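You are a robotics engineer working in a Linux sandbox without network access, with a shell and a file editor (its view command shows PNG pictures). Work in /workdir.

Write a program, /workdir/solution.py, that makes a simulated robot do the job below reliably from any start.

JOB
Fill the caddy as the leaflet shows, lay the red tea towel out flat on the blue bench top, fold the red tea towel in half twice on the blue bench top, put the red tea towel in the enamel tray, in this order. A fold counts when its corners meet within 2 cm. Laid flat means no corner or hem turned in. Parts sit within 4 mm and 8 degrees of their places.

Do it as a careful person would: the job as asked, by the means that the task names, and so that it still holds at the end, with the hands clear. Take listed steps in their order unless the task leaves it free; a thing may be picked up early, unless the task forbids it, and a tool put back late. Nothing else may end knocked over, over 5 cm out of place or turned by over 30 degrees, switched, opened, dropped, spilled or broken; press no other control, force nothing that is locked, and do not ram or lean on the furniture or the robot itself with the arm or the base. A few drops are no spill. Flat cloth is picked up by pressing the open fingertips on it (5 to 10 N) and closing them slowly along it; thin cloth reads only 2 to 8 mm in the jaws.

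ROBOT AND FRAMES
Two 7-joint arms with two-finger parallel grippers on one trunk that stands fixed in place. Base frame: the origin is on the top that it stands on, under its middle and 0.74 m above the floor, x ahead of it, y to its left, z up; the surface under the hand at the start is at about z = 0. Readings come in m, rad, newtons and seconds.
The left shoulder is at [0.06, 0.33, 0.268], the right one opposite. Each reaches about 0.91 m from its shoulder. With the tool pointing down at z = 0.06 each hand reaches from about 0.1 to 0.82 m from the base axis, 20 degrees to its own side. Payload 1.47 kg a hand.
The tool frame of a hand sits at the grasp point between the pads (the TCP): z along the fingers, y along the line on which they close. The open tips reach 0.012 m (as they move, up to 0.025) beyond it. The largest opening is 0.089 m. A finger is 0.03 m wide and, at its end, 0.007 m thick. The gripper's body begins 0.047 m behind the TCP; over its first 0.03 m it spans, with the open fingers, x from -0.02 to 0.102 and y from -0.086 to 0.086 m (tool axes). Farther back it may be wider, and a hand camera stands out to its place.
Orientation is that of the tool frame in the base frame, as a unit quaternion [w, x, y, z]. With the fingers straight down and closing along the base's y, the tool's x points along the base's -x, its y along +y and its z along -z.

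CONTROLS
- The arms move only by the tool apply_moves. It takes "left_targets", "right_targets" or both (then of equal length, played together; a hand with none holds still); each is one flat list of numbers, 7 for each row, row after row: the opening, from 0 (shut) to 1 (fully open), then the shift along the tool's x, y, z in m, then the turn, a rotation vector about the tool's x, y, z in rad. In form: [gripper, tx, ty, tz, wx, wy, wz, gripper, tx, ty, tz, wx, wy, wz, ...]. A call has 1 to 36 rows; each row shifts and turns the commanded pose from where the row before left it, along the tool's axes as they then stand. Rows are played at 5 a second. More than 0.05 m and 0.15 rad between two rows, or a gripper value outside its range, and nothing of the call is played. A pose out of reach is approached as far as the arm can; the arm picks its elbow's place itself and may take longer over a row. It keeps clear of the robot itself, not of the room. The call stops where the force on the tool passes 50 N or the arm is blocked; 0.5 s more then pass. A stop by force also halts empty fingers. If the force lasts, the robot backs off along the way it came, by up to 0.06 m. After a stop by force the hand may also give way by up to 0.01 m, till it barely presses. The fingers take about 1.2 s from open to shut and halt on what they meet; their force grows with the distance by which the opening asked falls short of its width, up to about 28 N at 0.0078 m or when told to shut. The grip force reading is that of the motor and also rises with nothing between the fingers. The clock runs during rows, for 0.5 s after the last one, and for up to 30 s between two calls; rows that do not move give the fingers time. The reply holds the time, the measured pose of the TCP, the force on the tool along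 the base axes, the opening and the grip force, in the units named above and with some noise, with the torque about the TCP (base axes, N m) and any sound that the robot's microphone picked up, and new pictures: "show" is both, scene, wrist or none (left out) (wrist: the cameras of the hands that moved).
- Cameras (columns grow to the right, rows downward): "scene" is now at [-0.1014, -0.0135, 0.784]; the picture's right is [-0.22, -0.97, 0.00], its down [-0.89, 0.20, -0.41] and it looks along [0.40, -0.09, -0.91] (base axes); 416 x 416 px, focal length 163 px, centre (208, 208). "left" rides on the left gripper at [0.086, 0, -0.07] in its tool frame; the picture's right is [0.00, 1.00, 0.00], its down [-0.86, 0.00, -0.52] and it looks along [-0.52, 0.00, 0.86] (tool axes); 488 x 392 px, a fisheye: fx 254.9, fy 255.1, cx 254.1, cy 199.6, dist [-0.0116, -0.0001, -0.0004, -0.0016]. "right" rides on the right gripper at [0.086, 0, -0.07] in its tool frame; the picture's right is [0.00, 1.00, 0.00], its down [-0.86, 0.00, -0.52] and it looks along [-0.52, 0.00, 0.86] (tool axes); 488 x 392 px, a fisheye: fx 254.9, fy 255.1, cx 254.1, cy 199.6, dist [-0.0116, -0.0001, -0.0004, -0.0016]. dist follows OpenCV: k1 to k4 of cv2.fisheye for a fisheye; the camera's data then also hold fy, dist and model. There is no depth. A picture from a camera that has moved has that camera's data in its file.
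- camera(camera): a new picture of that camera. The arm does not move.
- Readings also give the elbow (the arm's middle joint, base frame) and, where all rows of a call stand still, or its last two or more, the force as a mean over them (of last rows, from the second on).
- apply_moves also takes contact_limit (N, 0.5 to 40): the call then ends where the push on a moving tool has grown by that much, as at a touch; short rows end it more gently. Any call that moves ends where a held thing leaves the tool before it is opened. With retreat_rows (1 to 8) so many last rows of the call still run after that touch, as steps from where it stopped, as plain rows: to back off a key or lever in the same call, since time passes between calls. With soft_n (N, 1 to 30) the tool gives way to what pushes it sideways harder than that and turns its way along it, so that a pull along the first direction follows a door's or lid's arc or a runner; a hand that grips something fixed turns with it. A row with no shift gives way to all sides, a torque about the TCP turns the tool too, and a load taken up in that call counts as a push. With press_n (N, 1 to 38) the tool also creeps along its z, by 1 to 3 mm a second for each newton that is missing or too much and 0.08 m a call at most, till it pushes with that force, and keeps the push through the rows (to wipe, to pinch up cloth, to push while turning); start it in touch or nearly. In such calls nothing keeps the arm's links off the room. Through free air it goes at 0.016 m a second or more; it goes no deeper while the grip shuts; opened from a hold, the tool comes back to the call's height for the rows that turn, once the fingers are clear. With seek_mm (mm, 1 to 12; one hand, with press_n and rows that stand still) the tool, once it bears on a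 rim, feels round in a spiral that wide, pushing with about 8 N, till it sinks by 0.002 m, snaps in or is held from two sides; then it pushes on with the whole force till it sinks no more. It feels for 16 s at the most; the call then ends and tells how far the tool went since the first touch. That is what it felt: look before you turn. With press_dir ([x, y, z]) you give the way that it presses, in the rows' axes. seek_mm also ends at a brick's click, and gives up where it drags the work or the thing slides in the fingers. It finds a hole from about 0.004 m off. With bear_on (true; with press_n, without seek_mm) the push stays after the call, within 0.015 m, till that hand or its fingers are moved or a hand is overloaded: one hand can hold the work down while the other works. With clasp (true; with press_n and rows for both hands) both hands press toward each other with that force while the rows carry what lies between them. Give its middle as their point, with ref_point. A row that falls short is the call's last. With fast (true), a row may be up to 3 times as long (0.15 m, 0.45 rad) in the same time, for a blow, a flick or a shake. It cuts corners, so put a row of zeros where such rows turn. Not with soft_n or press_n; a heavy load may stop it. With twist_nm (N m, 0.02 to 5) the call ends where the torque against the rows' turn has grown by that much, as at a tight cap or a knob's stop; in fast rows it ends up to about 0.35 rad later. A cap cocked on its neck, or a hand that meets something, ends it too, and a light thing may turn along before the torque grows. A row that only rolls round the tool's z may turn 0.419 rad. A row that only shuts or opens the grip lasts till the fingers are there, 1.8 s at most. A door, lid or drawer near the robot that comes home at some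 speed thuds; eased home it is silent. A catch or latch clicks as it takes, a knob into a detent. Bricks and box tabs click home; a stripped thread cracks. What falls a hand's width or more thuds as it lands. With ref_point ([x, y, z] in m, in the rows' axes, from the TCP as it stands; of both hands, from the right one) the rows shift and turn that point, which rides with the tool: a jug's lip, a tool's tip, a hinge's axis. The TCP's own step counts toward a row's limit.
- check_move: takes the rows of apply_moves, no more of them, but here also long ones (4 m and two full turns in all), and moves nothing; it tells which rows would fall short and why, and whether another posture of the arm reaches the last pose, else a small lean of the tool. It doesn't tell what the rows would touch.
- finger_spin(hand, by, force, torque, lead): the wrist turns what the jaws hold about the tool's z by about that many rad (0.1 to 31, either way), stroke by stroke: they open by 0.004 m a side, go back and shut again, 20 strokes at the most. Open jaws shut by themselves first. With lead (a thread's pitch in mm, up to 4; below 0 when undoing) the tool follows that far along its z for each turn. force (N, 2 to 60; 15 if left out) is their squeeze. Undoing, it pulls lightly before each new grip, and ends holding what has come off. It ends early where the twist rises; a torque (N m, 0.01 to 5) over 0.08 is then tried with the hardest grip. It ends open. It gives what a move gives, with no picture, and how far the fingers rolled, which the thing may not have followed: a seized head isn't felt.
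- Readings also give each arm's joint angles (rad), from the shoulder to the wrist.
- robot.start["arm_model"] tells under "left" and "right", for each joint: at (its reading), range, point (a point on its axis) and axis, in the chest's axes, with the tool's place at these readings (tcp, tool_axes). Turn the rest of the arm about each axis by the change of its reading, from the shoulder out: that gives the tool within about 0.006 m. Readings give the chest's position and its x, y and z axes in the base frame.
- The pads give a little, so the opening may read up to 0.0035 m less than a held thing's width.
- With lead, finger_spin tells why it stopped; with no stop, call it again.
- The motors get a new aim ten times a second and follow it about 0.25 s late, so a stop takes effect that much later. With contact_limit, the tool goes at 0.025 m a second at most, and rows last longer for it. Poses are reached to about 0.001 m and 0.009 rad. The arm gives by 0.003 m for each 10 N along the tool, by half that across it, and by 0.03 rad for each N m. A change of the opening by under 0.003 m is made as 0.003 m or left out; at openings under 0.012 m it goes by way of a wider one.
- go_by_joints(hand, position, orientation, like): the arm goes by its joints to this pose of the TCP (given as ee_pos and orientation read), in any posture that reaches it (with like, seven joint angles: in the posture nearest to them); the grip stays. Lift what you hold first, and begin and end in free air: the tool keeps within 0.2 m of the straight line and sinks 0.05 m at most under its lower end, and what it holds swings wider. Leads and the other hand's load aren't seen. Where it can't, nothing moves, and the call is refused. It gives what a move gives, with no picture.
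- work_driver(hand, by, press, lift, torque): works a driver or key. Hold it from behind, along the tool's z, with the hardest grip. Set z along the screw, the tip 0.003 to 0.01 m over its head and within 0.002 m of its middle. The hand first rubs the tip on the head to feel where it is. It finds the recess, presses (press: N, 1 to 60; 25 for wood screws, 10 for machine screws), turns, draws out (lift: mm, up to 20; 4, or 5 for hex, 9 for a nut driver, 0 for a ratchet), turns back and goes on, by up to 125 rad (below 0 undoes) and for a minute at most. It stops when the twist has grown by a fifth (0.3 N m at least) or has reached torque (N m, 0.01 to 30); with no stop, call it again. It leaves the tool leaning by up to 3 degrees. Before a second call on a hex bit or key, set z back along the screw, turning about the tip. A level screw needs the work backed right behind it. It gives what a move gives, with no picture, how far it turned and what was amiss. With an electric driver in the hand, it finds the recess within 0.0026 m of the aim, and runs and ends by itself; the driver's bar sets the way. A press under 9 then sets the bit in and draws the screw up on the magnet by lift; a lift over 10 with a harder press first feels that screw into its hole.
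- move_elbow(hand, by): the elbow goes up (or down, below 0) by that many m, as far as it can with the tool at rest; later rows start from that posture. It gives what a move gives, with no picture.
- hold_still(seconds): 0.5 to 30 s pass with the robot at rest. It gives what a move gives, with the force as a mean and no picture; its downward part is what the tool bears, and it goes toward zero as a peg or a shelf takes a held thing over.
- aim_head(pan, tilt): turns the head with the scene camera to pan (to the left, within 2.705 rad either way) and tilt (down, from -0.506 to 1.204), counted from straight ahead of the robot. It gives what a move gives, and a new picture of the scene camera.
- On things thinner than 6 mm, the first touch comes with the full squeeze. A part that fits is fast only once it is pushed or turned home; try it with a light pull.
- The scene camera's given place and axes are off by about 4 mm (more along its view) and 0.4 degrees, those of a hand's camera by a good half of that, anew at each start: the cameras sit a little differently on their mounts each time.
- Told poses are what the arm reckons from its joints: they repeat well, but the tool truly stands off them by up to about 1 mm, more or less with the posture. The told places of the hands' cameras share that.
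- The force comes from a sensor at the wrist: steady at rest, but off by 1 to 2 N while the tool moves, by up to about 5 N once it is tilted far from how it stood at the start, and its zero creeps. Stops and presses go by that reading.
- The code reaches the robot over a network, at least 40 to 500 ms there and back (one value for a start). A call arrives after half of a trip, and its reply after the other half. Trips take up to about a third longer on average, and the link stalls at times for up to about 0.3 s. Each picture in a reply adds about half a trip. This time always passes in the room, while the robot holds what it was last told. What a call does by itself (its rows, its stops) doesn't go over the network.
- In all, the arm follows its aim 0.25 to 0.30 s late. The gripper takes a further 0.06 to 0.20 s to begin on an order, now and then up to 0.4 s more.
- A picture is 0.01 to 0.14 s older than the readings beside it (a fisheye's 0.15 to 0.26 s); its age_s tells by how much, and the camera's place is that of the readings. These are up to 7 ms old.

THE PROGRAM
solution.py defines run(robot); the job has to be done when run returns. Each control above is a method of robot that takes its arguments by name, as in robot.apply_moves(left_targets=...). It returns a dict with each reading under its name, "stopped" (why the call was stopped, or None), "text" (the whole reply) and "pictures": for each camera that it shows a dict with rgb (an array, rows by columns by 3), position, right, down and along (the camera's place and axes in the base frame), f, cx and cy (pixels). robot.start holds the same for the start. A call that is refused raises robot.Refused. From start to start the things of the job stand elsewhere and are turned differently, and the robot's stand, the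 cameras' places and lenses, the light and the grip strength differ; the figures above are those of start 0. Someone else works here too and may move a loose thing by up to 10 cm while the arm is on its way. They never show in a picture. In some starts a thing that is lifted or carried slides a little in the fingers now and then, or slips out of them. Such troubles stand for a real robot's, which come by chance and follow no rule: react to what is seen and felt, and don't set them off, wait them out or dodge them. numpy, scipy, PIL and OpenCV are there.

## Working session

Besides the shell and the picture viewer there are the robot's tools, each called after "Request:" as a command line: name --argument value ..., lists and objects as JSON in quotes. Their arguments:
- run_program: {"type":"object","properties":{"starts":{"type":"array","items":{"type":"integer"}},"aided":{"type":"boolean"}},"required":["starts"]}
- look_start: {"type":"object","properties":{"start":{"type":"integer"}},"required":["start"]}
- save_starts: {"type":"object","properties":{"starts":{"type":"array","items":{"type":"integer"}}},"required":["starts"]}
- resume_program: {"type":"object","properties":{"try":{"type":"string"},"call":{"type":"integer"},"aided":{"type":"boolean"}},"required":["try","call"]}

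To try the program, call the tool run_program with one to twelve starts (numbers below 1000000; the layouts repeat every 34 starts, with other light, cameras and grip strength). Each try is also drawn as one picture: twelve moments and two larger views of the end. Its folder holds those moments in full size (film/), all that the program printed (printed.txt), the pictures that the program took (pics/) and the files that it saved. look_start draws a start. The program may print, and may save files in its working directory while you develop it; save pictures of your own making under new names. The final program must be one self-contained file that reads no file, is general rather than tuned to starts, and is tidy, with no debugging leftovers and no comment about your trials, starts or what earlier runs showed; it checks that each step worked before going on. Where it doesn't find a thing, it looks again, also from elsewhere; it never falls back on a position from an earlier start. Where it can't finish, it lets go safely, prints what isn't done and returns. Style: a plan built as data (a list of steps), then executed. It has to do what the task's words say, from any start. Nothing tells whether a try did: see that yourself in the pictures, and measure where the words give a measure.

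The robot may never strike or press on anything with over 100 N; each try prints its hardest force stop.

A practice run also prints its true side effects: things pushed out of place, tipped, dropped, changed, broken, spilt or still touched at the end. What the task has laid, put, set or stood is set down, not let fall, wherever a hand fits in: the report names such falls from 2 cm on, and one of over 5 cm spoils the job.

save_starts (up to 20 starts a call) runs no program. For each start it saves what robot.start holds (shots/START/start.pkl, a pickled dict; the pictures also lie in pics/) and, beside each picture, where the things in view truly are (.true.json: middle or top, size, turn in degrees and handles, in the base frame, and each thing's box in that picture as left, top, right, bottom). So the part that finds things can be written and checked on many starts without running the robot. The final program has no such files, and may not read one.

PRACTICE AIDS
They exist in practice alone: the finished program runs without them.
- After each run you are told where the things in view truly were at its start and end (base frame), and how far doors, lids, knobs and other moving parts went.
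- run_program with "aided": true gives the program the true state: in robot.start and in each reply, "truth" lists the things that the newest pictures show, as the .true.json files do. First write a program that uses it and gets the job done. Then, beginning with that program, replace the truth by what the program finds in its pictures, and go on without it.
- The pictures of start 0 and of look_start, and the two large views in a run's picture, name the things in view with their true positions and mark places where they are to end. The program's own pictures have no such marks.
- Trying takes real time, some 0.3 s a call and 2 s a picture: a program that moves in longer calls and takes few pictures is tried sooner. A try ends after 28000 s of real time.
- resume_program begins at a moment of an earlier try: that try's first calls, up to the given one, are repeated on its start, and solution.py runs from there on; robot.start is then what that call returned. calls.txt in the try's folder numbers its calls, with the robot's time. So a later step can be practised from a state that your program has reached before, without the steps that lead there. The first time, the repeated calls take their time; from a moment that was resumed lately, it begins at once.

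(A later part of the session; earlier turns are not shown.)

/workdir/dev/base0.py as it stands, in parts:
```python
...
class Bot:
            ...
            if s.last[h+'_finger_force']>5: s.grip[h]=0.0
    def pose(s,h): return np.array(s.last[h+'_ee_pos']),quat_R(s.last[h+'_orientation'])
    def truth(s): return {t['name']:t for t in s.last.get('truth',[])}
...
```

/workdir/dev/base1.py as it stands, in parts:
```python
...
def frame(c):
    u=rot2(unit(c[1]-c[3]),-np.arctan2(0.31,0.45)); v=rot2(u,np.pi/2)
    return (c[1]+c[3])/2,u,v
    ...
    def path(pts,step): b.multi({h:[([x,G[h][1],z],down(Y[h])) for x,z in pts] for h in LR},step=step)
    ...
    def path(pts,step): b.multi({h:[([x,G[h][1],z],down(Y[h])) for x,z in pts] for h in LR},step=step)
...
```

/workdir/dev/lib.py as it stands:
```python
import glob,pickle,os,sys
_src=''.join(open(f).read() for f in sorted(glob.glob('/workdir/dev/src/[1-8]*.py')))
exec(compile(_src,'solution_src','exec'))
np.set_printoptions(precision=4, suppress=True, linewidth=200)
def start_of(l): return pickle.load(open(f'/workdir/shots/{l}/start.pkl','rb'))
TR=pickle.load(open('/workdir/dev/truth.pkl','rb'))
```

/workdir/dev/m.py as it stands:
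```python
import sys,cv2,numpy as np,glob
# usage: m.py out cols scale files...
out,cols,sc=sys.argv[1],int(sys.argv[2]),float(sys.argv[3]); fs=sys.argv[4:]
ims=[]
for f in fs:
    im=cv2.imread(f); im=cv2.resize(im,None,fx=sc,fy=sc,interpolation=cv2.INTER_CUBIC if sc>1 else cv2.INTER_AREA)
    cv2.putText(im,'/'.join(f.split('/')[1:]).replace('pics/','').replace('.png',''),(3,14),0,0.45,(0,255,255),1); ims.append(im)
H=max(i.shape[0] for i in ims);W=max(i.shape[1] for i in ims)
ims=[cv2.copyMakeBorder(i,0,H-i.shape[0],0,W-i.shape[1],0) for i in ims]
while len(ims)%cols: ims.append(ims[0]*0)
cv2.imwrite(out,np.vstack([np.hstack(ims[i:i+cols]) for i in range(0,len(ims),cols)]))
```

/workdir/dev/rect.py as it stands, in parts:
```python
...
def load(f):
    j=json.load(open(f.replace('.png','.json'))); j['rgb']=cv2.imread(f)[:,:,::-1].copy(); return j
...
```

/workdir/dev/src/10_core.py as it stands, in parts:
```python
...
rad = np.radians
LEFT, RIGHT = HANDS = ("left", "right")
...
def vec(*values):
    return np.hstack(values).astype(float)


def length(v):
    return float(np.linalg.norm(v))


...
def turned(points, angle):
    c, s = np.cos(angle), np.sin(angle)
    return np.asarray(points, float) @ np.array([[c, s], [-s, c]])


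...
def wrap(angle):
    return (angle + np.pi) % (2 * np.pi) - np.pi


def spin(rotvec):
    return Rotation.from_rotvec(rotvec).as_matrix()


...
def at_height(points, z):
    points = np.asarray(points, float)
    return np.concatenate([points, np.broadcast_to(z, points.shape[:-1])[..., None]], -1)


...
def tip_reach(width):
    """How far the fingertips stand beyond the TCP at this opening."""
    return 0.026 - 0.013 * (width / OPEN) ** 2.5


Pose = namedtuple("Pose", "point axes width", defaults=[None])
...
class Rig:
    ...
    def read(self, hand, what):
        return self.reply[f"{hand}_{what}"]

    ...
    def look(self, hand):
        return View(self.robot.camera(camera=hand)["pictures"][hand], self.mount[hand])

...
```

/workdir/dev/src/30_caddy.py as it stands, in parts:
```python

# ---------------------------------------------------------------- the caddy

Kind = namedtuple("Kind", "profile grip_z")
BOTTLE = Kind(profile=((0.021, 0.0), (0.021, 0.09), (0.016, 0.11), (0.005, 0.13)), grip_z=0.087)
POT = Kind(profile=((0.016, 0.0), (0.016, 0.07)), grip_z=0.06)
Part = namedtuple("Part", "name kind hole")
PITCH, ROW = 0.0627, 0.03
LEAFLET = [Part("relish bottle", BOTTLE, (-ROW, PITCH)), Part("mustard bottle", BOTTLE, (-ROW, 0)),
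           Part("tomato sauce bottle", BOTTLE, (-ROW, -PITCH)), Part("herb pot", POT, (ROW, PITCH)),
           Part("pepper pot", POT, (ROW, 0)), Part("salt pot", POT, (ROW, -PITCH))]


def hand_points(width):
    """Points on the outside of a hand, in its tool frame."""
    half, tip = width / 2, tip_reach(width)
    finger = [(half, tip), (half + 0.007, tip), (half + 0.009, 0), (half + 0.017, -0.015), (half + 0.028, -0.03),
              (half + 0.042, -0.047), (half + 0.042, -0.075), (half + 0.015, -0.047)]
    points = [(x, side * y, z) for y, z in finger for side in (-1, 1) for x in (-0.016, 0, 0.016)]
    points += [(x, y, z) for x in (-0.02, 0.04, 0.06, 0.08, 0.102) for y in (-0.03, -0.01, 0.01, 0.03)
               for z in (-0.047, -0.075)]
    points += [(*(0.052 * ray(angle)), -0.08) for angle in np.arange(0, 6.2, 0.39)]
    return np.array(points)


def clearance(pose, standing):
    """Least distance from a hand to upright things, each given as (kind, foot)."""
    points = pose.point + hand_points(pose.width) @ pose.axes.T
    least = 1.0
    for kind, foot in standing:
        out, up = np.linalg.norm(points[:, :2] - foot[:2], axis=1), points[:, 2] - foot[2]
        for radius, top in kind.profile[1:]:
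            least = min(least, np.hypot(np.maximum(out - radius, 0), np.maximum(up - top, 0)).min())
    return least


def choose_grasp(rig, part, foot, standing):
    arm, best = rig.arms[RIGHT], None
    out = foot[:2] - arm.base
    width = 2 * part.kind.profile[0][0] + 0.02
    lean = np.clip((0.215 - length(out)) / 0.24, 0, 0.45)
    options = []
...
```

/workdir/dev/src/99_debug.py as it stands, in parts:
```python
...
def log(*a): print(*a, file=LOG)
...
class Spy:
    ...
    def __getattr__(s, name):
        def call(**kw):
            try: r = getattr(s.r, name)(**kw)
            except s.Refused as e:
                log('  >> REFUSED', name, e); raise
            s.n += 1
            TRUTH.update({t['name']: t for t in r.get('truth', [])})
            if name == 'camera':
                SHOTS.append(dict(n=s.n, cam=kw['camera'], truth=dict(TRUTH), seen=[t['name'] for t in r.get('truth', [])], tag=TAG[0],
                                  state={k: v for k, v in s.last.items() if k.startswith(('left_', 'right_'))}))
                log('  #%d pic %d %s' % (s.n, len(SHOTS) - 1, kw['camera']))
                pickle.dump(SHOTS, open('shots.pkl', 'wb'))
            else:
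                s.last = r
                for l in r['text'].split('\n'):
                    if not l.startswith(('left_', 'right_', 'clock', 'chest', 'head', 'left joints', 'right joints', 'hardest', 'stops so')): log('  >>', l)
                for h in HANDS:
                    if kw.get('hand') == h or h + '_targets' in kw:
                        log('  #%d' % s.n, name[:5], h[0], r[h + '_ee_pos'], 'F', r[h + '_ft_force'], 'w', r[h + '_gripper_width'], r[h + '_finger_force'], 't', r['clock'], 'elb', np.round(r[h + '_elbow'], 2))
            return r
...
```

View /tmp/o.png

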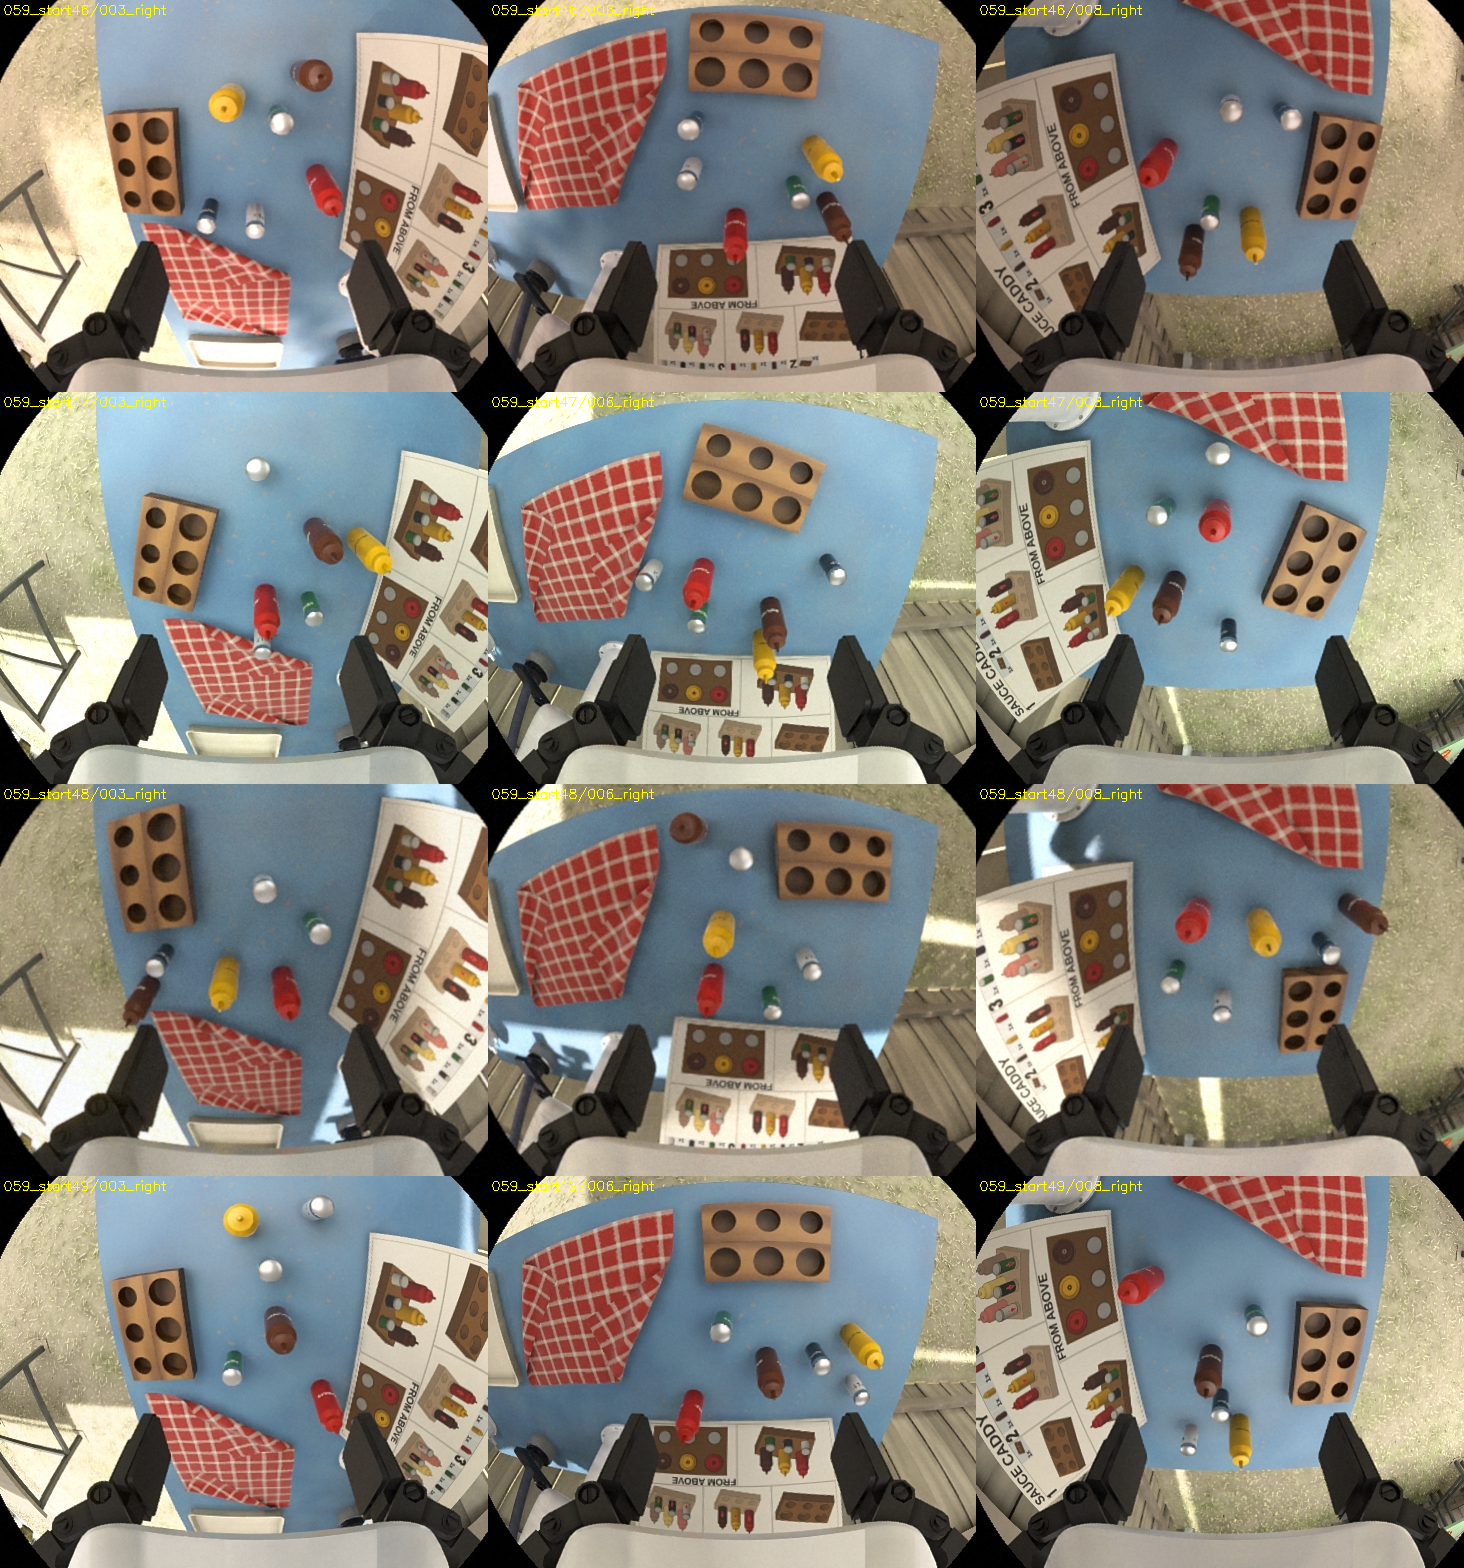

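```bash
cd /workdir && python3 dev/m.py /tmp/o.png 5 0.8 $(ls runs/059_start48/pics/*right.png | sed -n '5,9p;15,19p;20,24p;25,29p;30,34p')
```

```text
(no output)
```

View /tmp/o.png

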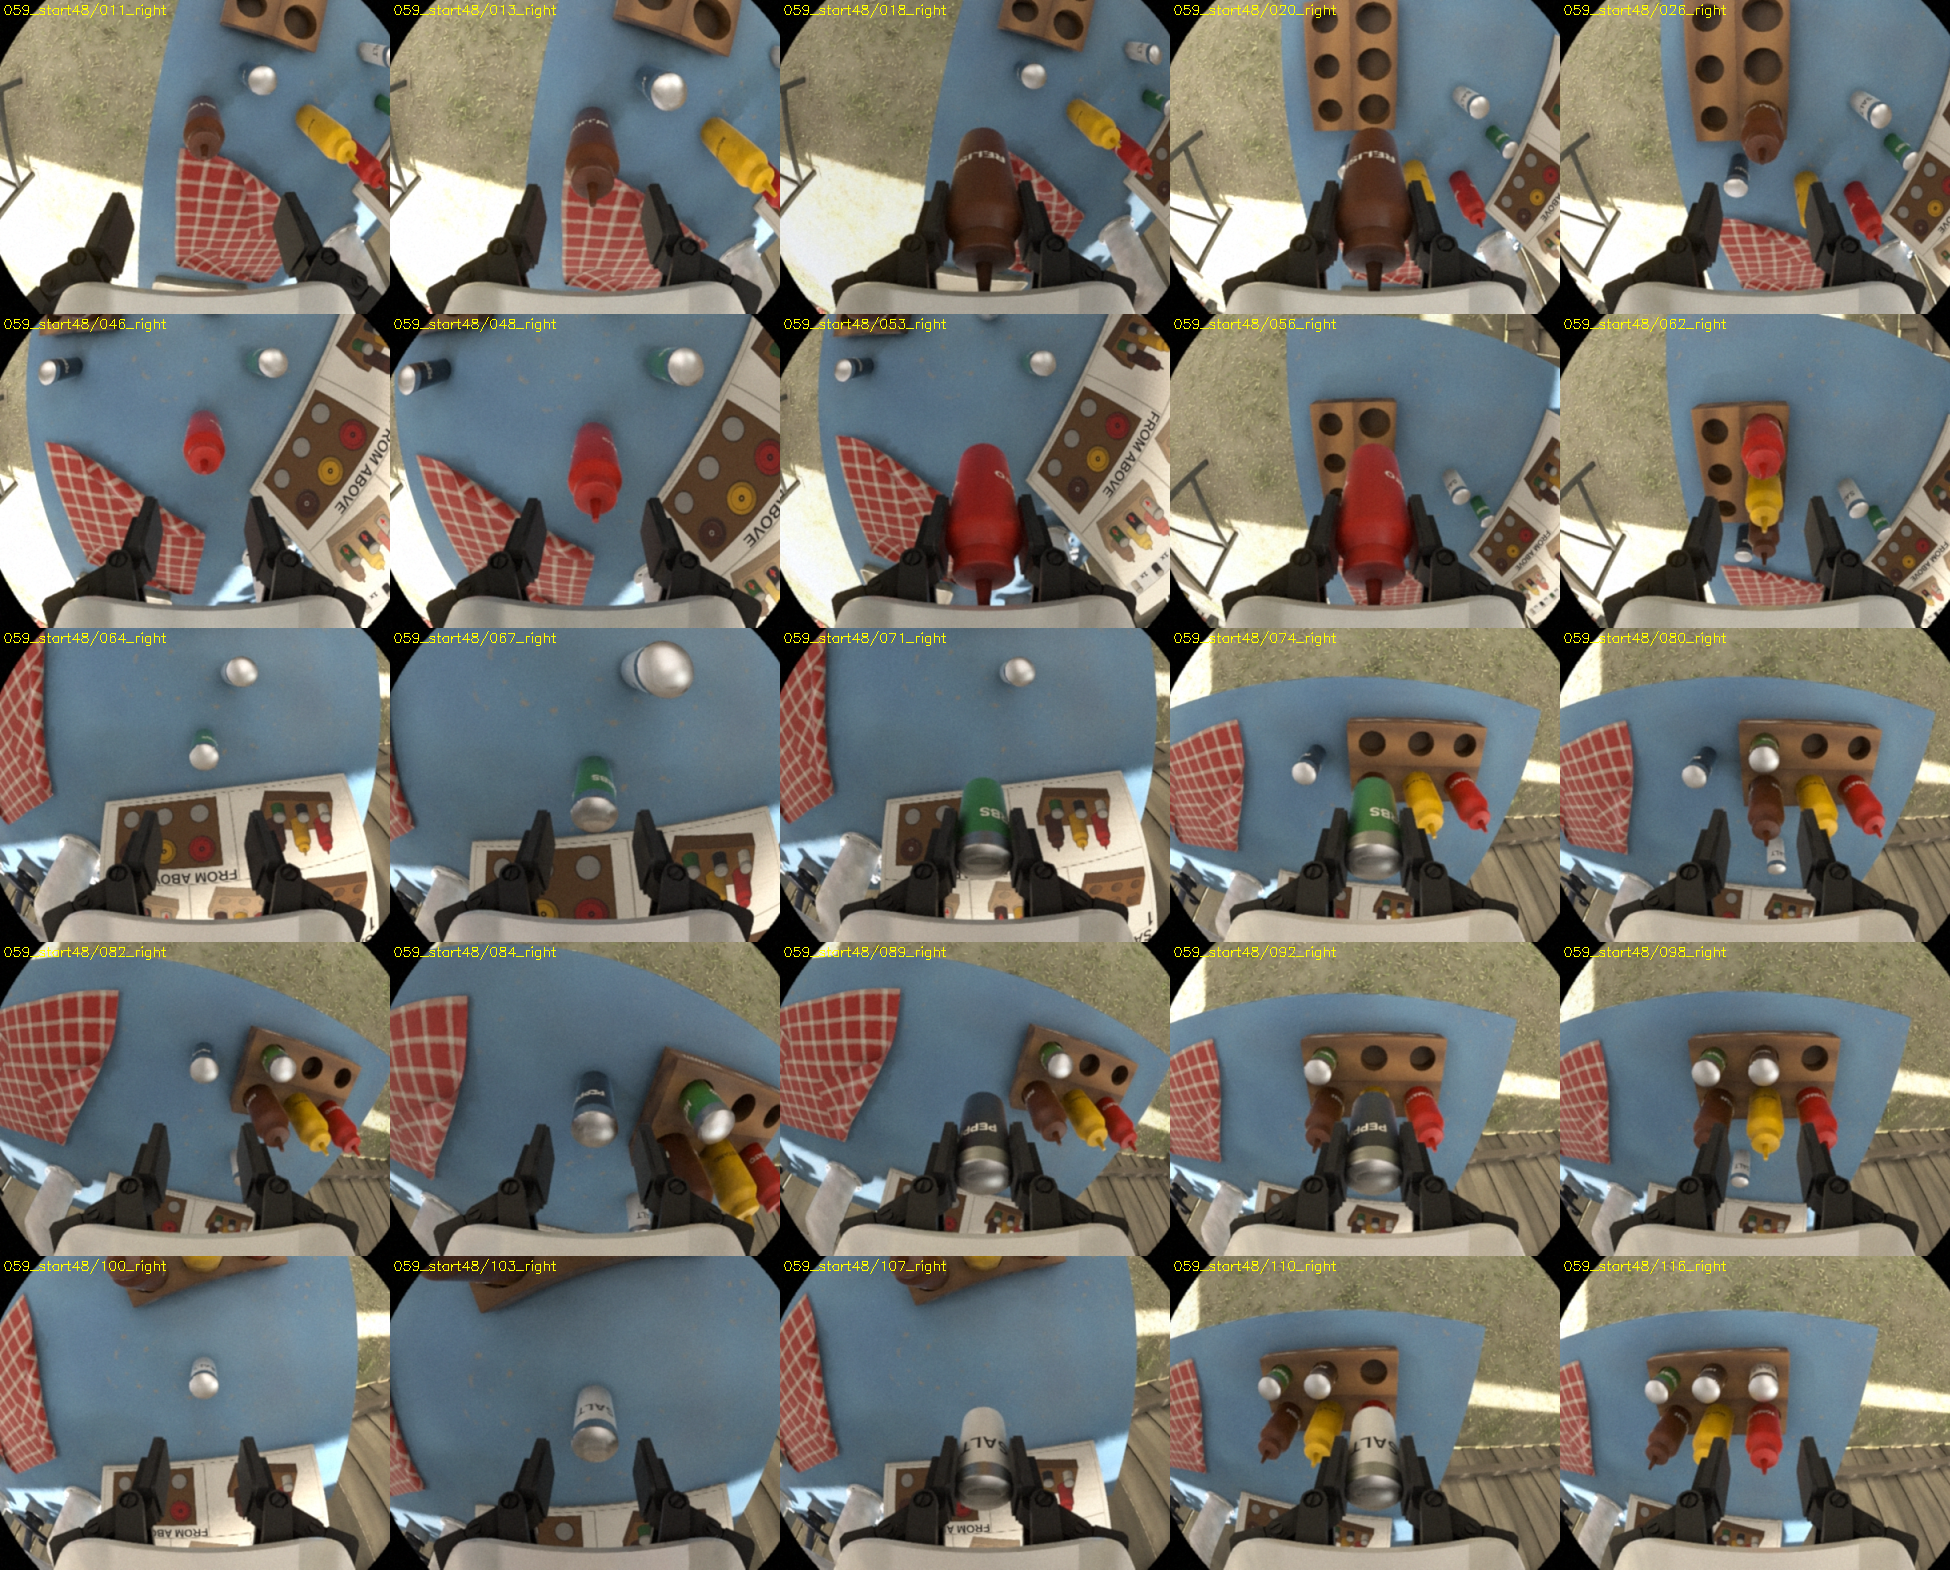

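```bash
cd /workdir && cat > dev/src/20_view.py <<'E'


# ---------------------------------------------------------------- pictures

BENCH_COLOUR = vec(95, 135, 170)


def grid(xs, ys):
    return np.stack(np.meshgrid(xs, ys, indexing="ij"), -1)


def circle(centre, radius, count=24):
    angles = np.arange(count) * 2 * np.pi / count
    return np.asarray(centre) + radius * np.stack([np.cos(angles), np.sin(angles)], -1)


def pick(image, pixels):
    """The values of an image at any array of places."""
    flat = pixels.reshape(-1, 2).astype(np.float32)
    rows = np.resize(flat, (-(-len(flat) // 1024), 1024, 2))
    values = cv2.remap(image, rows, None, cv2.INTER_LINEAR, borderMode=cv2.BORDER_CONSTANT)
    return values.reshape(-1, *image.shape[2:])[:len(flat)].reshape(*pixels.shape[:-1], *image.shape[2:])


class View:
    """One picture of a hand's camera, with its colours balanced on the bench top.

    mount corrects the camera's told place: a shift and a turn in the camera's own axes.
    """

    def __init__(self, picture, mount, tool):
        self.picture = picture
        self.remount(mount)
        rgb = picture["rgb"].astype(np.float32)
        self.free = self._free_pixels(rgb, tool)
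        pixels = self.project(at_height(grid(np.arange(0.1, 0.55, 0.01), np.arange(-0.9, 0.3, 0.01)), 0))
        colours = pick(rgb, pixels)[pick(self.free, pixels) > 0.5]
        bench = colours[(colours[:, 2] > 1.15 * colours[:, 0]) & (colours.max(1) < 250)]
        self.rgb = rgb * (BENCH_COLOUR / np.median(bench, 0) if len(bench) > 20 else 1).astype(np.float32)
        red, green, blue = np.log(cv2.GaussianBlur(self.rgb, (0, 0), 0.7) + 12).transpose(2, 0, 1)
        self.tone = np.dstack([red - green, blue - green, (red + green + blue) / 3 - np.log(BENCH_COLOUR + 12).mean()])

    def _free_pixels(self, rgb, tool):
        """1 where the picture shows the room, 0 on the hand and outside the lens's circle."""
        free = (cv2.erode(cv2.dilate(rgb.max(2), np.ones((5, 5))), np.ones((13, 13))) > 6).astype(np.float32)
        half, tip = tool.width / 2, tip_reach(tool.width)
        for side in (-1, 1):
            finger = [(x, side * (half + y), z) for x in (-0.018, 0.018)
                      for y, z in ((-0.002, tip + 0.002), (0.01, tip + 0.002), (-0.002, -0.045), (0.05, -0.04))]
            pixels = self.project(tool.point + np.array(finger) @ tool.axes.T)
            cv2.fillConvexPoly(free, cv2.convexHull(pixels.astype(np.int32)), 0)
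        free[int(self.project(tool.point - 0.038 * tool.axes[:, 2])[1]):] = 0
        return free

    def remount(self, mount):
        told = np.array([self.picture[key] for key in ("right", "down", "along")]).T
        self.eye, self.axes = np.array(self.picture["position"]) + told @ mount[:3], told @ spin(mount[3:])

    def project(self, points):
        x, y, z = np.moveaxis((points - self.eye) @ self.axes, -1, 0)
        radius = np.hypot(x, y) + 1e-9
        angle = np.arctan2(radius, z)
        scale = angle * np.polyval([*self.picture["dist"][::-1], 1], np.minimum(angle, 1.6) ** 2) / radius
        return np.stack([self.picture["cx"] + self.picture["f"] * x * scale,
                         self.picture["cy"] + self.picture["fy"] * y * scale], -1)
E
sed -i 's/return View(self.robot.camera(camera=hand)\["pictures"\]\[hand\], self.mount\[hand\])/tool = self.pose(hand)._replace(width=self.read(hand, "gripper_width"))\n        return View(self.robot.camera(camera=hand)["pictures"][hand], self.mount[hand], tool)/' dev/src/10_core.py
cat >> dev/lib.py <<'E'
import json
def shots(run):
    """list of dicts with view() maker"""
    S=pickle.load(open(f'{run}/shots.pkl','rb'))
    fs=[f for f in sorted(glob.glob(f'{run}/pics/*.png')) if not os.path.basename(f).startswith('000_')]
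    for s,f in zip(S,fs): s['file']=f
    return S
def view_of(s,mount=np.zeros(6)):
    j=json.load(open(s['file'].replace('.png','.json'))); j['rgb']=cv2.imread(s['file'])[:,:,::-1].copy()
    h=s['cam']; st=s['state']; w,x,y,z=st[h+'_orientation']
    return View(j,mount,Pose(np.array(st[h+'_ee_pos']),Rotation.from_quat([x,y,z,w]).as_matrix(),st[h+'_gripper_width']))
def sheet(ims,cols,out='/tmp/o.png'):
    ims=[np.clip(i if i.ndim==3 else np.dstack([i]*3),0,255).astype(np.uint8) for i in ims]
    H=max(i.shape[0] for i in ims);W=max(i.shape[1] for i in ims)
    ims=[cv2.copyMakeBorder(i,0,H-i.shape[0],0,W-i.shape[1],0) for i in ims]
    while len(ims)%cols: ims.append(ims[0]*0)
    cv2.imwrite(out,np.vstack([np.hstack(ims[i:i+cols]) for i in range(0,len(ims),cols)])[:,:,::-1])
E
cat > /tmp/a.py <<'E'
exec(open('/workdir/dev/lib.py').read())
import collections
D=collections.defaultdict(list); ims=[]
for run in sorted(glob.glob('runs/059_*')):
    S=shots(run)
    for i,s in enumerate(S):
        if not (s['tag']=='survey' or s['tag'].startswith('hover')): continue
        v=view_of(s)
        if run.endswith('48') and i in(0,1,3,4,18,19): ims.append(v.rgb*(0.4+0.6*v.free[...,None]))
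        def add(key,P,N):
            c=((v.eye-P)*N).sum(-1)/np.linalg.norm(v.eye-P,axis=-1)
            px=v.project(P[c>0.35])
            if len(px):
                ok=pick(v.free,px)>0.9
                D[key]+=list(pick(v.tone,px)[ok])
        for p in LEAFLET:
            t=s['truth'][p.name]
            if t['foot_top_z'][0]>0.002: continue
            c=np.array(t['centre'][:2]); r=p.kind.profile[0][0]; N=at_height(circle((0,0),1),0)
            for z in ((0.015,0.035,0.052,0.06) if p.kind is POT else (0.015,0.05,0.085)):
                add((p.name if z<0.05 or p.kind is BOTTLE else 'pot',z),at_height(circle(c,r),z),N)
            if p.kind is POT: add(('pot',0.07),at_height(circle(c,0.007,8),0.069),np.array([[0,0,1.]]*8))
            else: add((p.name,0.11),at_height(circle(c,0.008,8),0.11),np.array([[0,0,1.]]*8))
        if s['tag']=='survey':
            k=s['truth']['sauce caddy']; a=rad(k['yaw']-90); c=np.array(k['centre'][:2])
            P=at_height(c+turned(grid([-0.0,0.055],[-0.09,-0.031,0.031,0.09]).reshape(-1,2),a),0.034); add(('wood',0),P,np.array([[0,0,1.]]*len(P)))
            P=at_height(c+turned(np.vstack([circle(p.hole,0.01,6) for p in LEAFLET]),a),0.034); add(('hole',0),P,np.array([[0,0,1.]]*len(P)))
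            P=at_height(grid(np.arange(.22,.4,.02),np.arange(-.85,-.5,.02)).reshape(-1,2),0); add(('bench',0),P,np.array([[0,0,1.]]*len(P)))
for k in sorted(D):
    a=np.array(D[k]); q=np.percentile(a,[10,50,90],axis=0)
    print('%-22s %.3f n=%5d'%(*k,len(a)),' | '.join('%5.2f %5.2f %5.2f'%tuple(q[:,j]) for j in range(3)))
sheet(ims,3)
E
python3 /tmp/a.py
```

```text
bench                  0.000 n= 5832 -0.34 -0.31 -0.03 |  0.05  0.20  0.23 | -0.28  0.00  0.15
herb pot               0.015 n=  394 -0.63 -0.56 -0.45 | -0.20 -0.07  0.06 | -0.86 -0.70 -0.46
herb pot               0.035 n=  435 -0.63 -0.52 -0.29 | -0.23 -0.10  0.02 | -0.69 -0.48 -0.16
hole                   0.000 n= 1268  0.06  0.15  0.28 | -0.44 -0.20 -0.07 | -1.47 -0.95 -0.55
mustard bottle         0.015 n=  238  0.02  0.10  0.14 | -0.99 -0.71 -0.34 | -0.67 -0.44 -0.25
mustard bottle         0.050 n=  283  0.08  0.12  0.16 | -1.13 -0.90 -0.61 | -0.55 -0.30 -0.13
mustard bottle         0.085 n=  323  0.10  0.13  0.16 | -1.46 -1.18 -0.86 | -0.45 -0.25 -0.12
mustard bottle         0.110 n=  581  0.09  0.13  0.17 | -1.47 -1.09 -0.74 | -0.36 -0.07  0.10
pepper pot             0.015 n=  457 -0.35 -0.31  0.17 |  0.08  0.23  0.26 | -1.06 -0.86 -0.46
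pepper pot             0.035 n=  477 -0.33 -0.27  0.07 |  0.08  0.20  0.24 | -0.96 -0.67 -0.28
pot                    0.052 n= 1473 -0.57 -0.26 -0.09 | -0.15  0.08  0.23 | -0.82 -0.38  0.28
pot                    0.060 n= 1458 -0.35 -0.24 -0.13 |  0.08  0.16  0.23 | -0.42 -0.21  0.06
pot                    0.070 n= 2288 -0.12 -0.09 -0.06 |  0.01  0.05  0.08 |  0.03  0.33  0.61
relish bottle          0.015 n=  150 -0.13  0.09  0.21 |  0.01  0.10  0.18 | -1.14 -0.92 -0.62
relish bottle          0.050 n=  179 -0.04  0.07  0.25 | -0.05  0.03  0.10 | -0.87 -0.58 -0.18
relish bottle          0.085 n=  224  0.14  0.25  0.35 | -0.16 -0.06  0.04 | -0.91 -0.74 -0.60
relish bottle          0.110 n=  459  0.14  0.25  0.34 | -0.22 -0.12 -0.03 | -0.87 -0.58 -0.31
salt pot               0.015 n=  550 -0.19 -0.13 -0.07 |  0.05  0.08  0.13 | -0.33 -0.01  0.19
salt pot               0.035 n=  559 -0.17 -0.11 -0.07 |  0.04  0.07  0.11 | -0.20  0.10  0.29
tomato sauce bottle    0.015 n=  407  0.24  0.73  0.96 |  0.06  0.15  0.21 | -1.04 -0.80 -0.53
tomato sauce bottle    0.050 n=  429  0.19  0.63  0.98 |  0.01  0.06  0.14 | -0.77 -0.51 -0.09
tomato sauce bottle    0.085 n=  443  0.68  0.99  1.14 | -0.08  0.01  0.12 | -0.87 -0.67 -0.50
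tomato sauce bottle    0.110 n=  614  0.62  0.88  1.10 | -0.11 -0.04  0.02 | -0.71 -0.44 -0.16
wood                   0.000 n=  280 -0.02  0.12  0.17 | -0.23 -0.15  0.02 | -0.25 -0.12  0.06
```

View /tmp/o.png

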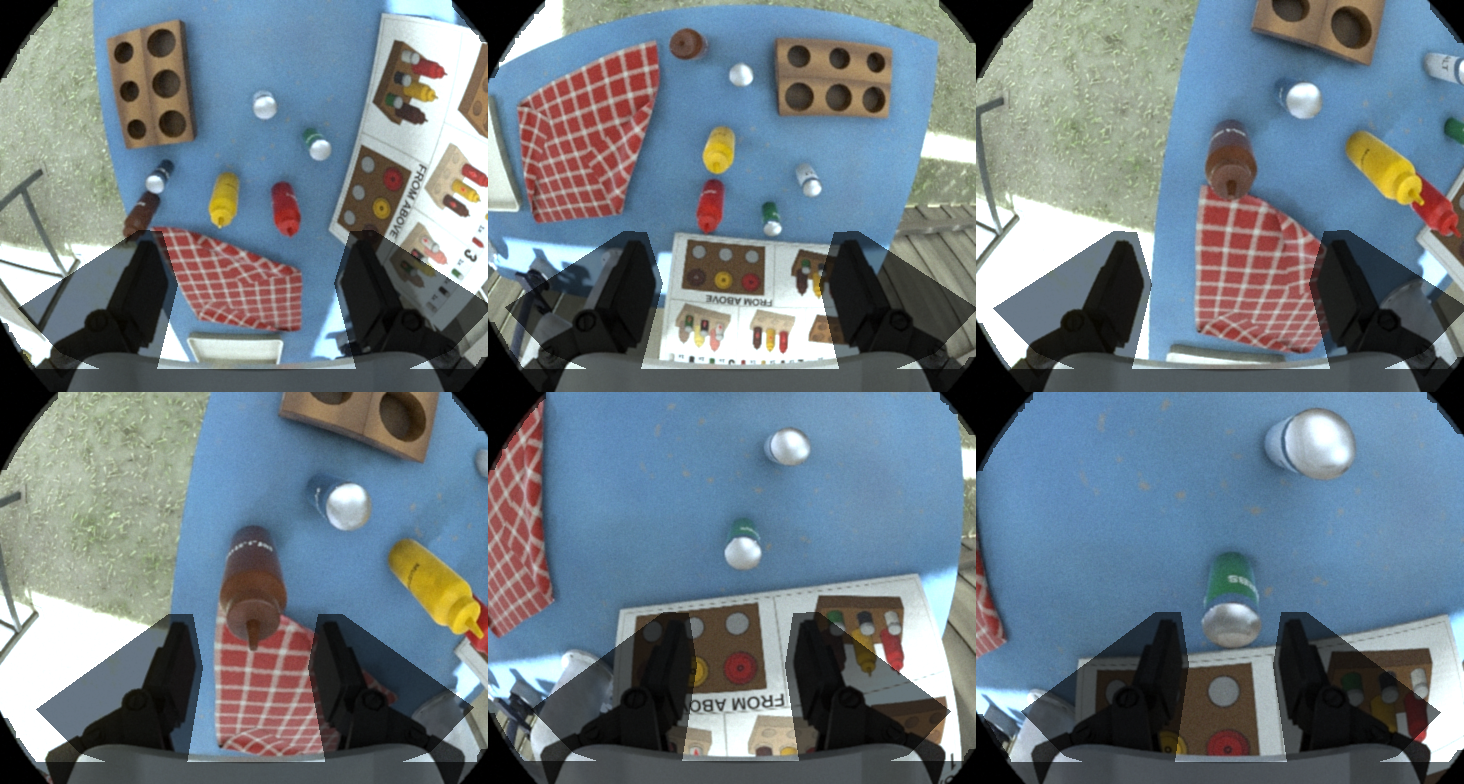

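```bash
cd /workdir && python3 - <<'E'
s=open('dev/src/20_view.py').read()
s=s.replace('''BENCH_COLOUR = vec(95, 135, 170)
''','''BENCH_COLOUR = vec(95, 135, 170)
Colour = namedtuple("Colour", "middle spread")      # as tones: log red/green, log blue/green, log brightness
BENCH = Colour((-0.31, 0.2, -0.05), (0.06, 0.06, 0.35))
''')
s=s.replace('''        self.picture = picture
        self.remount''','''        self.picture, self.layers = picture, {}
        self.remount''')
s+='''
    def like(self, colour):
        """For each pixel, 0 to 1, how well it has a colour."""
        if colour not in self.layers:
            misfit = (((self.tone - colour.middle) / colour.spread) ** 2).sum(2)
            self.layers[colour] = (1 / (1 + (misfit / 7) ** 3)).astype(np.float32)
        return self.layers[colour]

    def at(self, layer, points):
        """A layer's values where points appear, and 1 or 0 for whether each is in sight."""
        pixels = self.project(points)
        return pick(layer, pixels), pick(self.free, pixels)


class Plan:
    """A colour as the views show it on a level plane, seen from above."""

    def __init__(self, views, colour, area, z, step=0.002):
        self.step, self.places = step, grid(np.arange(*area[0], step), np.arange(*area[1], step))
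        values, seen = np.swapaxes([view.at(view.like(colour), at_height(self.places, z)) for view in views], 0, 1)
        self.seen = seen.max(0)
        self.value = (values * seen).sum(0) / (seen.sum(0) + 1e-3)

    def match(self, inside, size, angles):
        """The (x, y, angle) at which a flat shape fits best, and how well, up to 1."""
        offsets = np.arange(-int(length(size) / 2 / self.step) - 8, 0) * self.step
        offsets = grid(*[vec(offsets, 0, -offsets[::-1])] * 2)
        best = (-1, None)
        for angle in angles:
            local = turned(offsets, -angle)
            shape = inside(local)
            rest = ~shape & (np.abs(local) < np.array(size) / 2 + 0.012).all(-1)
            stencil = (shape / shape.sum() - rest / rest.sum()).astype(np.float32)
            fit = cv2.filter2D((self.value - 0.5) * self.seen, -1, stencil, borderType=cv2.BORDER_CONSTANT)
            if fit.max() > best[0]:
                best = (fit.max(), vec(self.places.reshape(-1, 2)[fit.argmax()], angle))
        return best[1], best[0]


def fit_edges(views, curves, guess, slack, reaches=(5, 3, 2)):
    """Adjust a model's values, each within about its slack, till its curves lie on edges in the views.

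    Gives the values and, for each curve, the share of its points that found an edge.
    """
    values = guess
    for reach in reaches:
        steps, marks = np.arange(-reach - 1, reach + 1.1, 0.25), []
        for view in views:
            pixels = view.project(curves(values, view))
            normals = np.gradient(pixels, axis=-2)[..., ::-1] * [1, -1]
            normals /= np.linalg.norm(normals, axis=-1, keepdims=True)
            tones = pick(view.tone, pixels[..., None, :] + normals[..., None, :] * steps[:, None])
            tones = np.exp(tones[..., 2:] / 2) * np.concatenate([tones[..., :2], 2 + 0 * tones[..., 2:]], -1)
            contrast = np.linalg.norm(tones[..., 8:, :] - tones[..., :-8, :], axis=-1)
            weight = pick(view.free, pixels) * np.clip(contrast.max(-1) / 0.1 - 0.5, 0, 1)
            marks.append((pixels + normals * steps[4:-4][contrast.argmax(-1), None], normals, weight))

        def misses(trial):
            return np.array([((view.project(curves(trial, view)) - edges) * normals).sum(-1)
                             for view, (edges, normals, _) in zip(views, marks)])

        weights = np.array([weight for *_, weight in marks])
        values = least_squares(lambda trial: vec((misses(trial) * weights).ravel(), 0.7 * (trial - guess) / slack),
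                               values, x_scale=slack, loss="cauchy", f_scale=0.7).x
    return values, (weights * (np.abs(misses(values)) < 1.2)).mean(-1).max(0)
'''
open('dev/src/20_view.py','w').write(s)
s=open('dev/src/30_caddy.py').read()
head,tail=s.split('def hand_points')
head='''

# ---------------------------------------------------------------- the caddy

Kind = namedtuple("Kind", "radius body height grip_z hole_radius")     # body: the height of the straight side
BOTTLE = Kind(radius=0.021, body=0.09, height=0.13, grip_z=0.087, hole_radius=0.0235)
POT = Kind(radius=0.016, body=0.066, height=0.07, grip_z=0.06, hole_radius=0.0185)
CADDY_SIZE, CADDY_TOP, CADDY_FLOOR = (0.12, 0.188), 0.034, 0.008
WOOD = Colour((0.12, -0.15, -0.12), (0.06, 0.075, 0.19))
CHROME = Colour((-0.09, 0.05, 0.33), (0.05, 0.045, 0.27))

# What the leaflet shows: each part with its colour and its hole, in the caddy's own frame.
Part = namedtuple("Part", "name kind hole colour")
LEAFLET = [
    Part("relish bottle", BOTTLE, (-0.03, 0.0627), Colour((0.2, -0.04, -0.7), (0.12, 0.1, 0.2))),
    Part("mustard bottle", BOTTLE, (-0.03, 0), Colour((0.12, -1.05, -0.22), (0.08, 0.3, 0.25))),
    Part("tomato sauce bottle", BOTTLE, (-0.03, -0.0627), Colour((0.9, 0.04, -0.62), (0.2, 0.1, 0.25))),
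    Part("herb pot", POT, (0.03, 0.0627), Colour((-0.56, -0.1, -0.58), (0.11, 0.1, 0.25))),
    Part("pepper pot", POT, (0.03, 0), Colour((-0.25, 0.18, -0.92), (0.12, 0.08, 0.2))),
    Part("salt pot", POT, (0.03, -0.0627), Colour((-0.11, 0.07, 0.05), (0.055, 0.04, 0.22))),
]


def hole_of(part, caddy):
    return caddy[:2] + turned(part.hole, caddy[2])


def rims(parts, caddy):
    return at_height([circle(hole_of(part, caddy), part.kind.hole_radius) for part in parts], CADDY_TOP)


def find_caddy(views, empty, angles=rad(np.arange(0, 360, 4))):
    """The caddy's (x, y, angle), measured on the holes of the parts that are not yet in; or None."""
    def wood(local):
        holes = [np.linalg.norm(local - part.hole, axis=-1) < part.kind.hole_radius for part in LEAFLET]
        return (np.abs(local) < np.array(CADDY_SIZE) / 2).all(-1) & ~np.any(holes, 0)

    caddy, fit = Plan(views, WOOD, ((0.2, 0.65), (-1.0, -0.3)), CADDY_TOP).match(wood, CADDY_SIZE, angles)
    caddy, found = fit_edges(views, lambda values, view: rims(empty, values), caddy, vec(0.005, 0.005, 0.02))
    return caddy, fit, found


def calibrate_camera(rig, views, caddy):
    """Correct the right camera's mount so that views from several sides agree on the caddy's holes."""
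    def curves(values, view):
        view.remount(values[3:])
        return rims(LEAFLET, values)

    values, found = fit_edges(views, curves, vec(caddy, np.zeros(6)), vec(0.01, 0.01, 0.05, [0.002] * 3, [0.005] * 3))
    rig.mount[RIGHT] = values[3:]
    for view in views:
        view.remount(values[3:])
    return values[:3], found


'''
open('dev/src/30_caddy.py','w').write(head+'def hand_points'+tail)
E
cat > /tmp/a.py <<'E'
exec(open('/workdir/dev/lib.py').read())
import time
class R: mount={}
M={}
for run in sorted(glob.glob('runs/059_*')):
    S=shots(run); V=[view_of(s) for s in S[:3]]
    k=S[2]['truth']['sauce caddy']; t=vec(k['centre'][:2],rad(k['yaw']-90))
    e=lambda c: np.round(vec((c[:2]-t[:2])*1000,np.degrees(wrap(c[2]-t[2]))),1)
    t0=time.time()
    c,fit,found=find_caddy(V,LEAFLET)
    t1=time.time()
    c2,found2=calibrate_camera(R,V,c); m=R.mount[RIGHT]; M[run]=m
    print(run[-2:],e(c),'%.2f'%fit,'%.2f'%found.min(),e(c2),'%.2f'%found2.min(),np.round(m[:3]*1000,1),np.round(np.degrees(m[3:]),2),'%.1f %.1f'%(t1-t0,time.time()-t1))
    out=[]
    for s in S:
        if s['tag'].startswith('over'):
            i=[p.name for p in LEAFLET].index(s['tag'][5:])
            k=s['truth']['sauce caddy']; t=vec(k['centre'][:2],rad(k['yaw']-90))
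            c3,fit,found=find_caddy([view_of(s,m)],LEAFLET[i:],c2[2]+rad(np.arange(-40,41,4)))
            out.append('%s %.2f %.2f'%(np.round(1000*(hole_of(LEAFLET[i],c3)-hole_of(LEAFLET[i],c2)),1),fit,found[0]))
    print('    ',' | '.join(out))
pickle.dump(M,open('dev/mounts.pkl','wb'))
E
python3 /tmp/a.py
```

```text
46 [ 0.6  1.5 -0.2] 0.72 0.54 [ 2.5  1.5 -0.2] 0.58 [-2.   0.4 -4.7] [-0.11  0.1   0.14] 1.1 0.1
     [ 1.3 -1.4] 0.57 0.54 | [-1.2 -1.3] 0.45 0.54 | [ -4.  -62.4] 0.28 0.08 | [ 0.5 -1.5] 0.50 0.54 | [ 0.5 -2.1] 0.35 0.67 | [ 1.5 -2. ] 0.27 0.79
47 [-1.2 -2.  -1. ] 0.62 0.58 [ 1.9 -0.8 -0.4] 0.62 [ 1.  -0.5 -7.4] [-0.01 -0.02 -0.54] 0.8 0.1
     [-0.8 -2.1] 0.55 0.54 | [ 1.1 -1.8] 0.47 0.58 | [-20.3 -58.8] 0.30 0.12 | [-0.7 -2.5] 0.46 0.62 | [-0.2 -1.7] 0.31 0.54 | [-0.7 -2.1] 0.24 0.58
48 [1.8 0.3 0.6] 0.67 0.46 [ 4.2 -2.1  0.5] 0.50 [-0.8  0.6 -8.9] [-0.48  0.11  0.05] 0.8 0.1
     [-1.4 -2. ] 0.67 0.38 | [-1.7 -0.6] 0.53 0.50 | [  2.8 -60.9] 0.31 0.12 | [-0.9  0.7] 0.47 0.50 | [-0.8 -0.4] 0.35 0.58 | [-2.1  1.2] 0.27 0.62
49 [ 1.   1.  -0.4] 0.57 0.50 [ 3.2  0.5 -0.2] 0.62 [-0.3  0.2 -7.5] [-0.51 -0.09  0.05] 1.0 0.2
     [-0.5 -2.2] 0.61 0.58 | [-0.4 -1. ] 0.51 0.54 | [ -0.6 -61.4] 0.27 0.12 | [ 1.3 -1.6] 0.50 0.58 | [-0.5 -0.3] 0.34 0.62 | [-0.1 -0.8] 0.22 0.67
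50 [2.5 1.7 0.7] 0.64 0.46 [3.  0.  0.6] 0.62 [ 2.8  0.3 -1.4] [-0.15  0.15 -0.  ] 0.8 0.1
     [-1.8 -2.5] 0.65 0.50 | [-3.4 -2. ] 0.54 0.45 | [ -6.9 -62.3] 0.33 0.12
51 [-0.1  1.5  0.2] 0.67 0.46 [ 5.  -1.1 -0. ] 0.54 [ -0.4  -0.5 -14. ] [-0.06 -0.07  0.01] 0.8 0.1
     
53 [2.1 0.8 0.5] 0.60 0.54 [ 1.4 -1.1  0.4] 0.67 [ 0.6  0.7 -2.8] [-0.47  0.28  0.  ] 0.8 0.1
     [-1.   2.3] 0.69 0.54
54 [ 0.1 -1.5  0.1] 0.73 0.50 [ 4.1 -3.3 -0.1] 0.54 [-0.8 -3.3 -8.7] [-0.2   0.06  0.13] 0.8 0.1
     [-2.8 -0.8] 0.75 0.50 | [-1.4  1. ] 0.60 0.54 | [-2.3  0.9] 0.31 0.54 | [-0.1  0.9] 0.57 0.54 | [-0.1  0.1] 0.42 0.54 | [0.8 1.9] 0.26 0.54
55 [-1.7  0.6 -0.1] 0.68 0.46 [ 0.5 -3.2 -0.2] 0.54 [ 1.8  0.2 -7.9] [-0.19  0.19  0.01] 0.8 0.1
     [-3.   4.6] 0.74 0.33 | [-2.8  3.4] 0.64 0.54 | [-0.5 64.5] 0.42 0.12 | [-3.5  3.1] 0.41 0.54
56 [0.3 2.6 0.1] 0.63 0.46 [ 3.3  0.3 -0.2] 0.50 [ 1.9 -0.7 -8.7] [-0.38  0.28 -0.02] 0.8 0.1
     [-1.  -1.8] 0.67 0.46 | [-1.8 -1.1] 0.59 0.54
57 [ 0.4  0.6 -0.4] 0.50 0.50 [ 2.   1.5 -0.3] 0.58 [-1.3  0.6 -8.1] [-0.31 -0.03  0.07] 0.8 0.1
     [-1.5 -2. ] 0.50 0.58 | [-1.3 -1.2] 0.39 0.58 | [  1.8 -61.6] 0.25 0.12 | [-0.2 -1.3] 0.46 0.62 | [-0. -1.] 0.33 0.67
58 [ 5.  -3.1  0.3] 0.62 0.33 [ 2.  -1.8 -0.4] 0.58 [-0.4  2.8  1.9] [-0.21 -0.21 -0.03] 0.8 0.1
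     [-0.7  0.5] 0.69 0.54 | [-0.   1.3] 0.55 0.54 | [0.  1.8] 0.29 0.54 | [0.1 0.6] 0.49 0.58 | [-0.8  1.2] 0.34 0.67 | [0.7 1.8] 0.28 0.58
```

```bash
cd /workdir && cat > /tmp/a.py <<'E'
exec(open('/workdir/dev/lib.py').read())
ims=[]
for run in ('runs/059_start46','runs/059_start49','runs/059_start58'):
    S=shots(run)
    for s in (S[1],[x for x in S if x['tag'].startswith('over')][0]):
        v=view_of(s); k=s['truth']['sauce caddy']; t=vec(k['centre'][:2],rad(k['yaw']-90))
        P=t[:2]+turned(grid(np.arange(0.07,-0.07,-0.0003),np.arange(0.105,-0.105,-0.0003)),t[2])
        px=v.project(at_height(P,0.034)).astype(np.float32)
        im=cv2.remap(v.rgb,px,None,cv2.INTER_CUBIC)*1.4
        ims.append(im)
sheet(ims,2)
E
python3 /tmp/a.py
```

```text
(no output)
```

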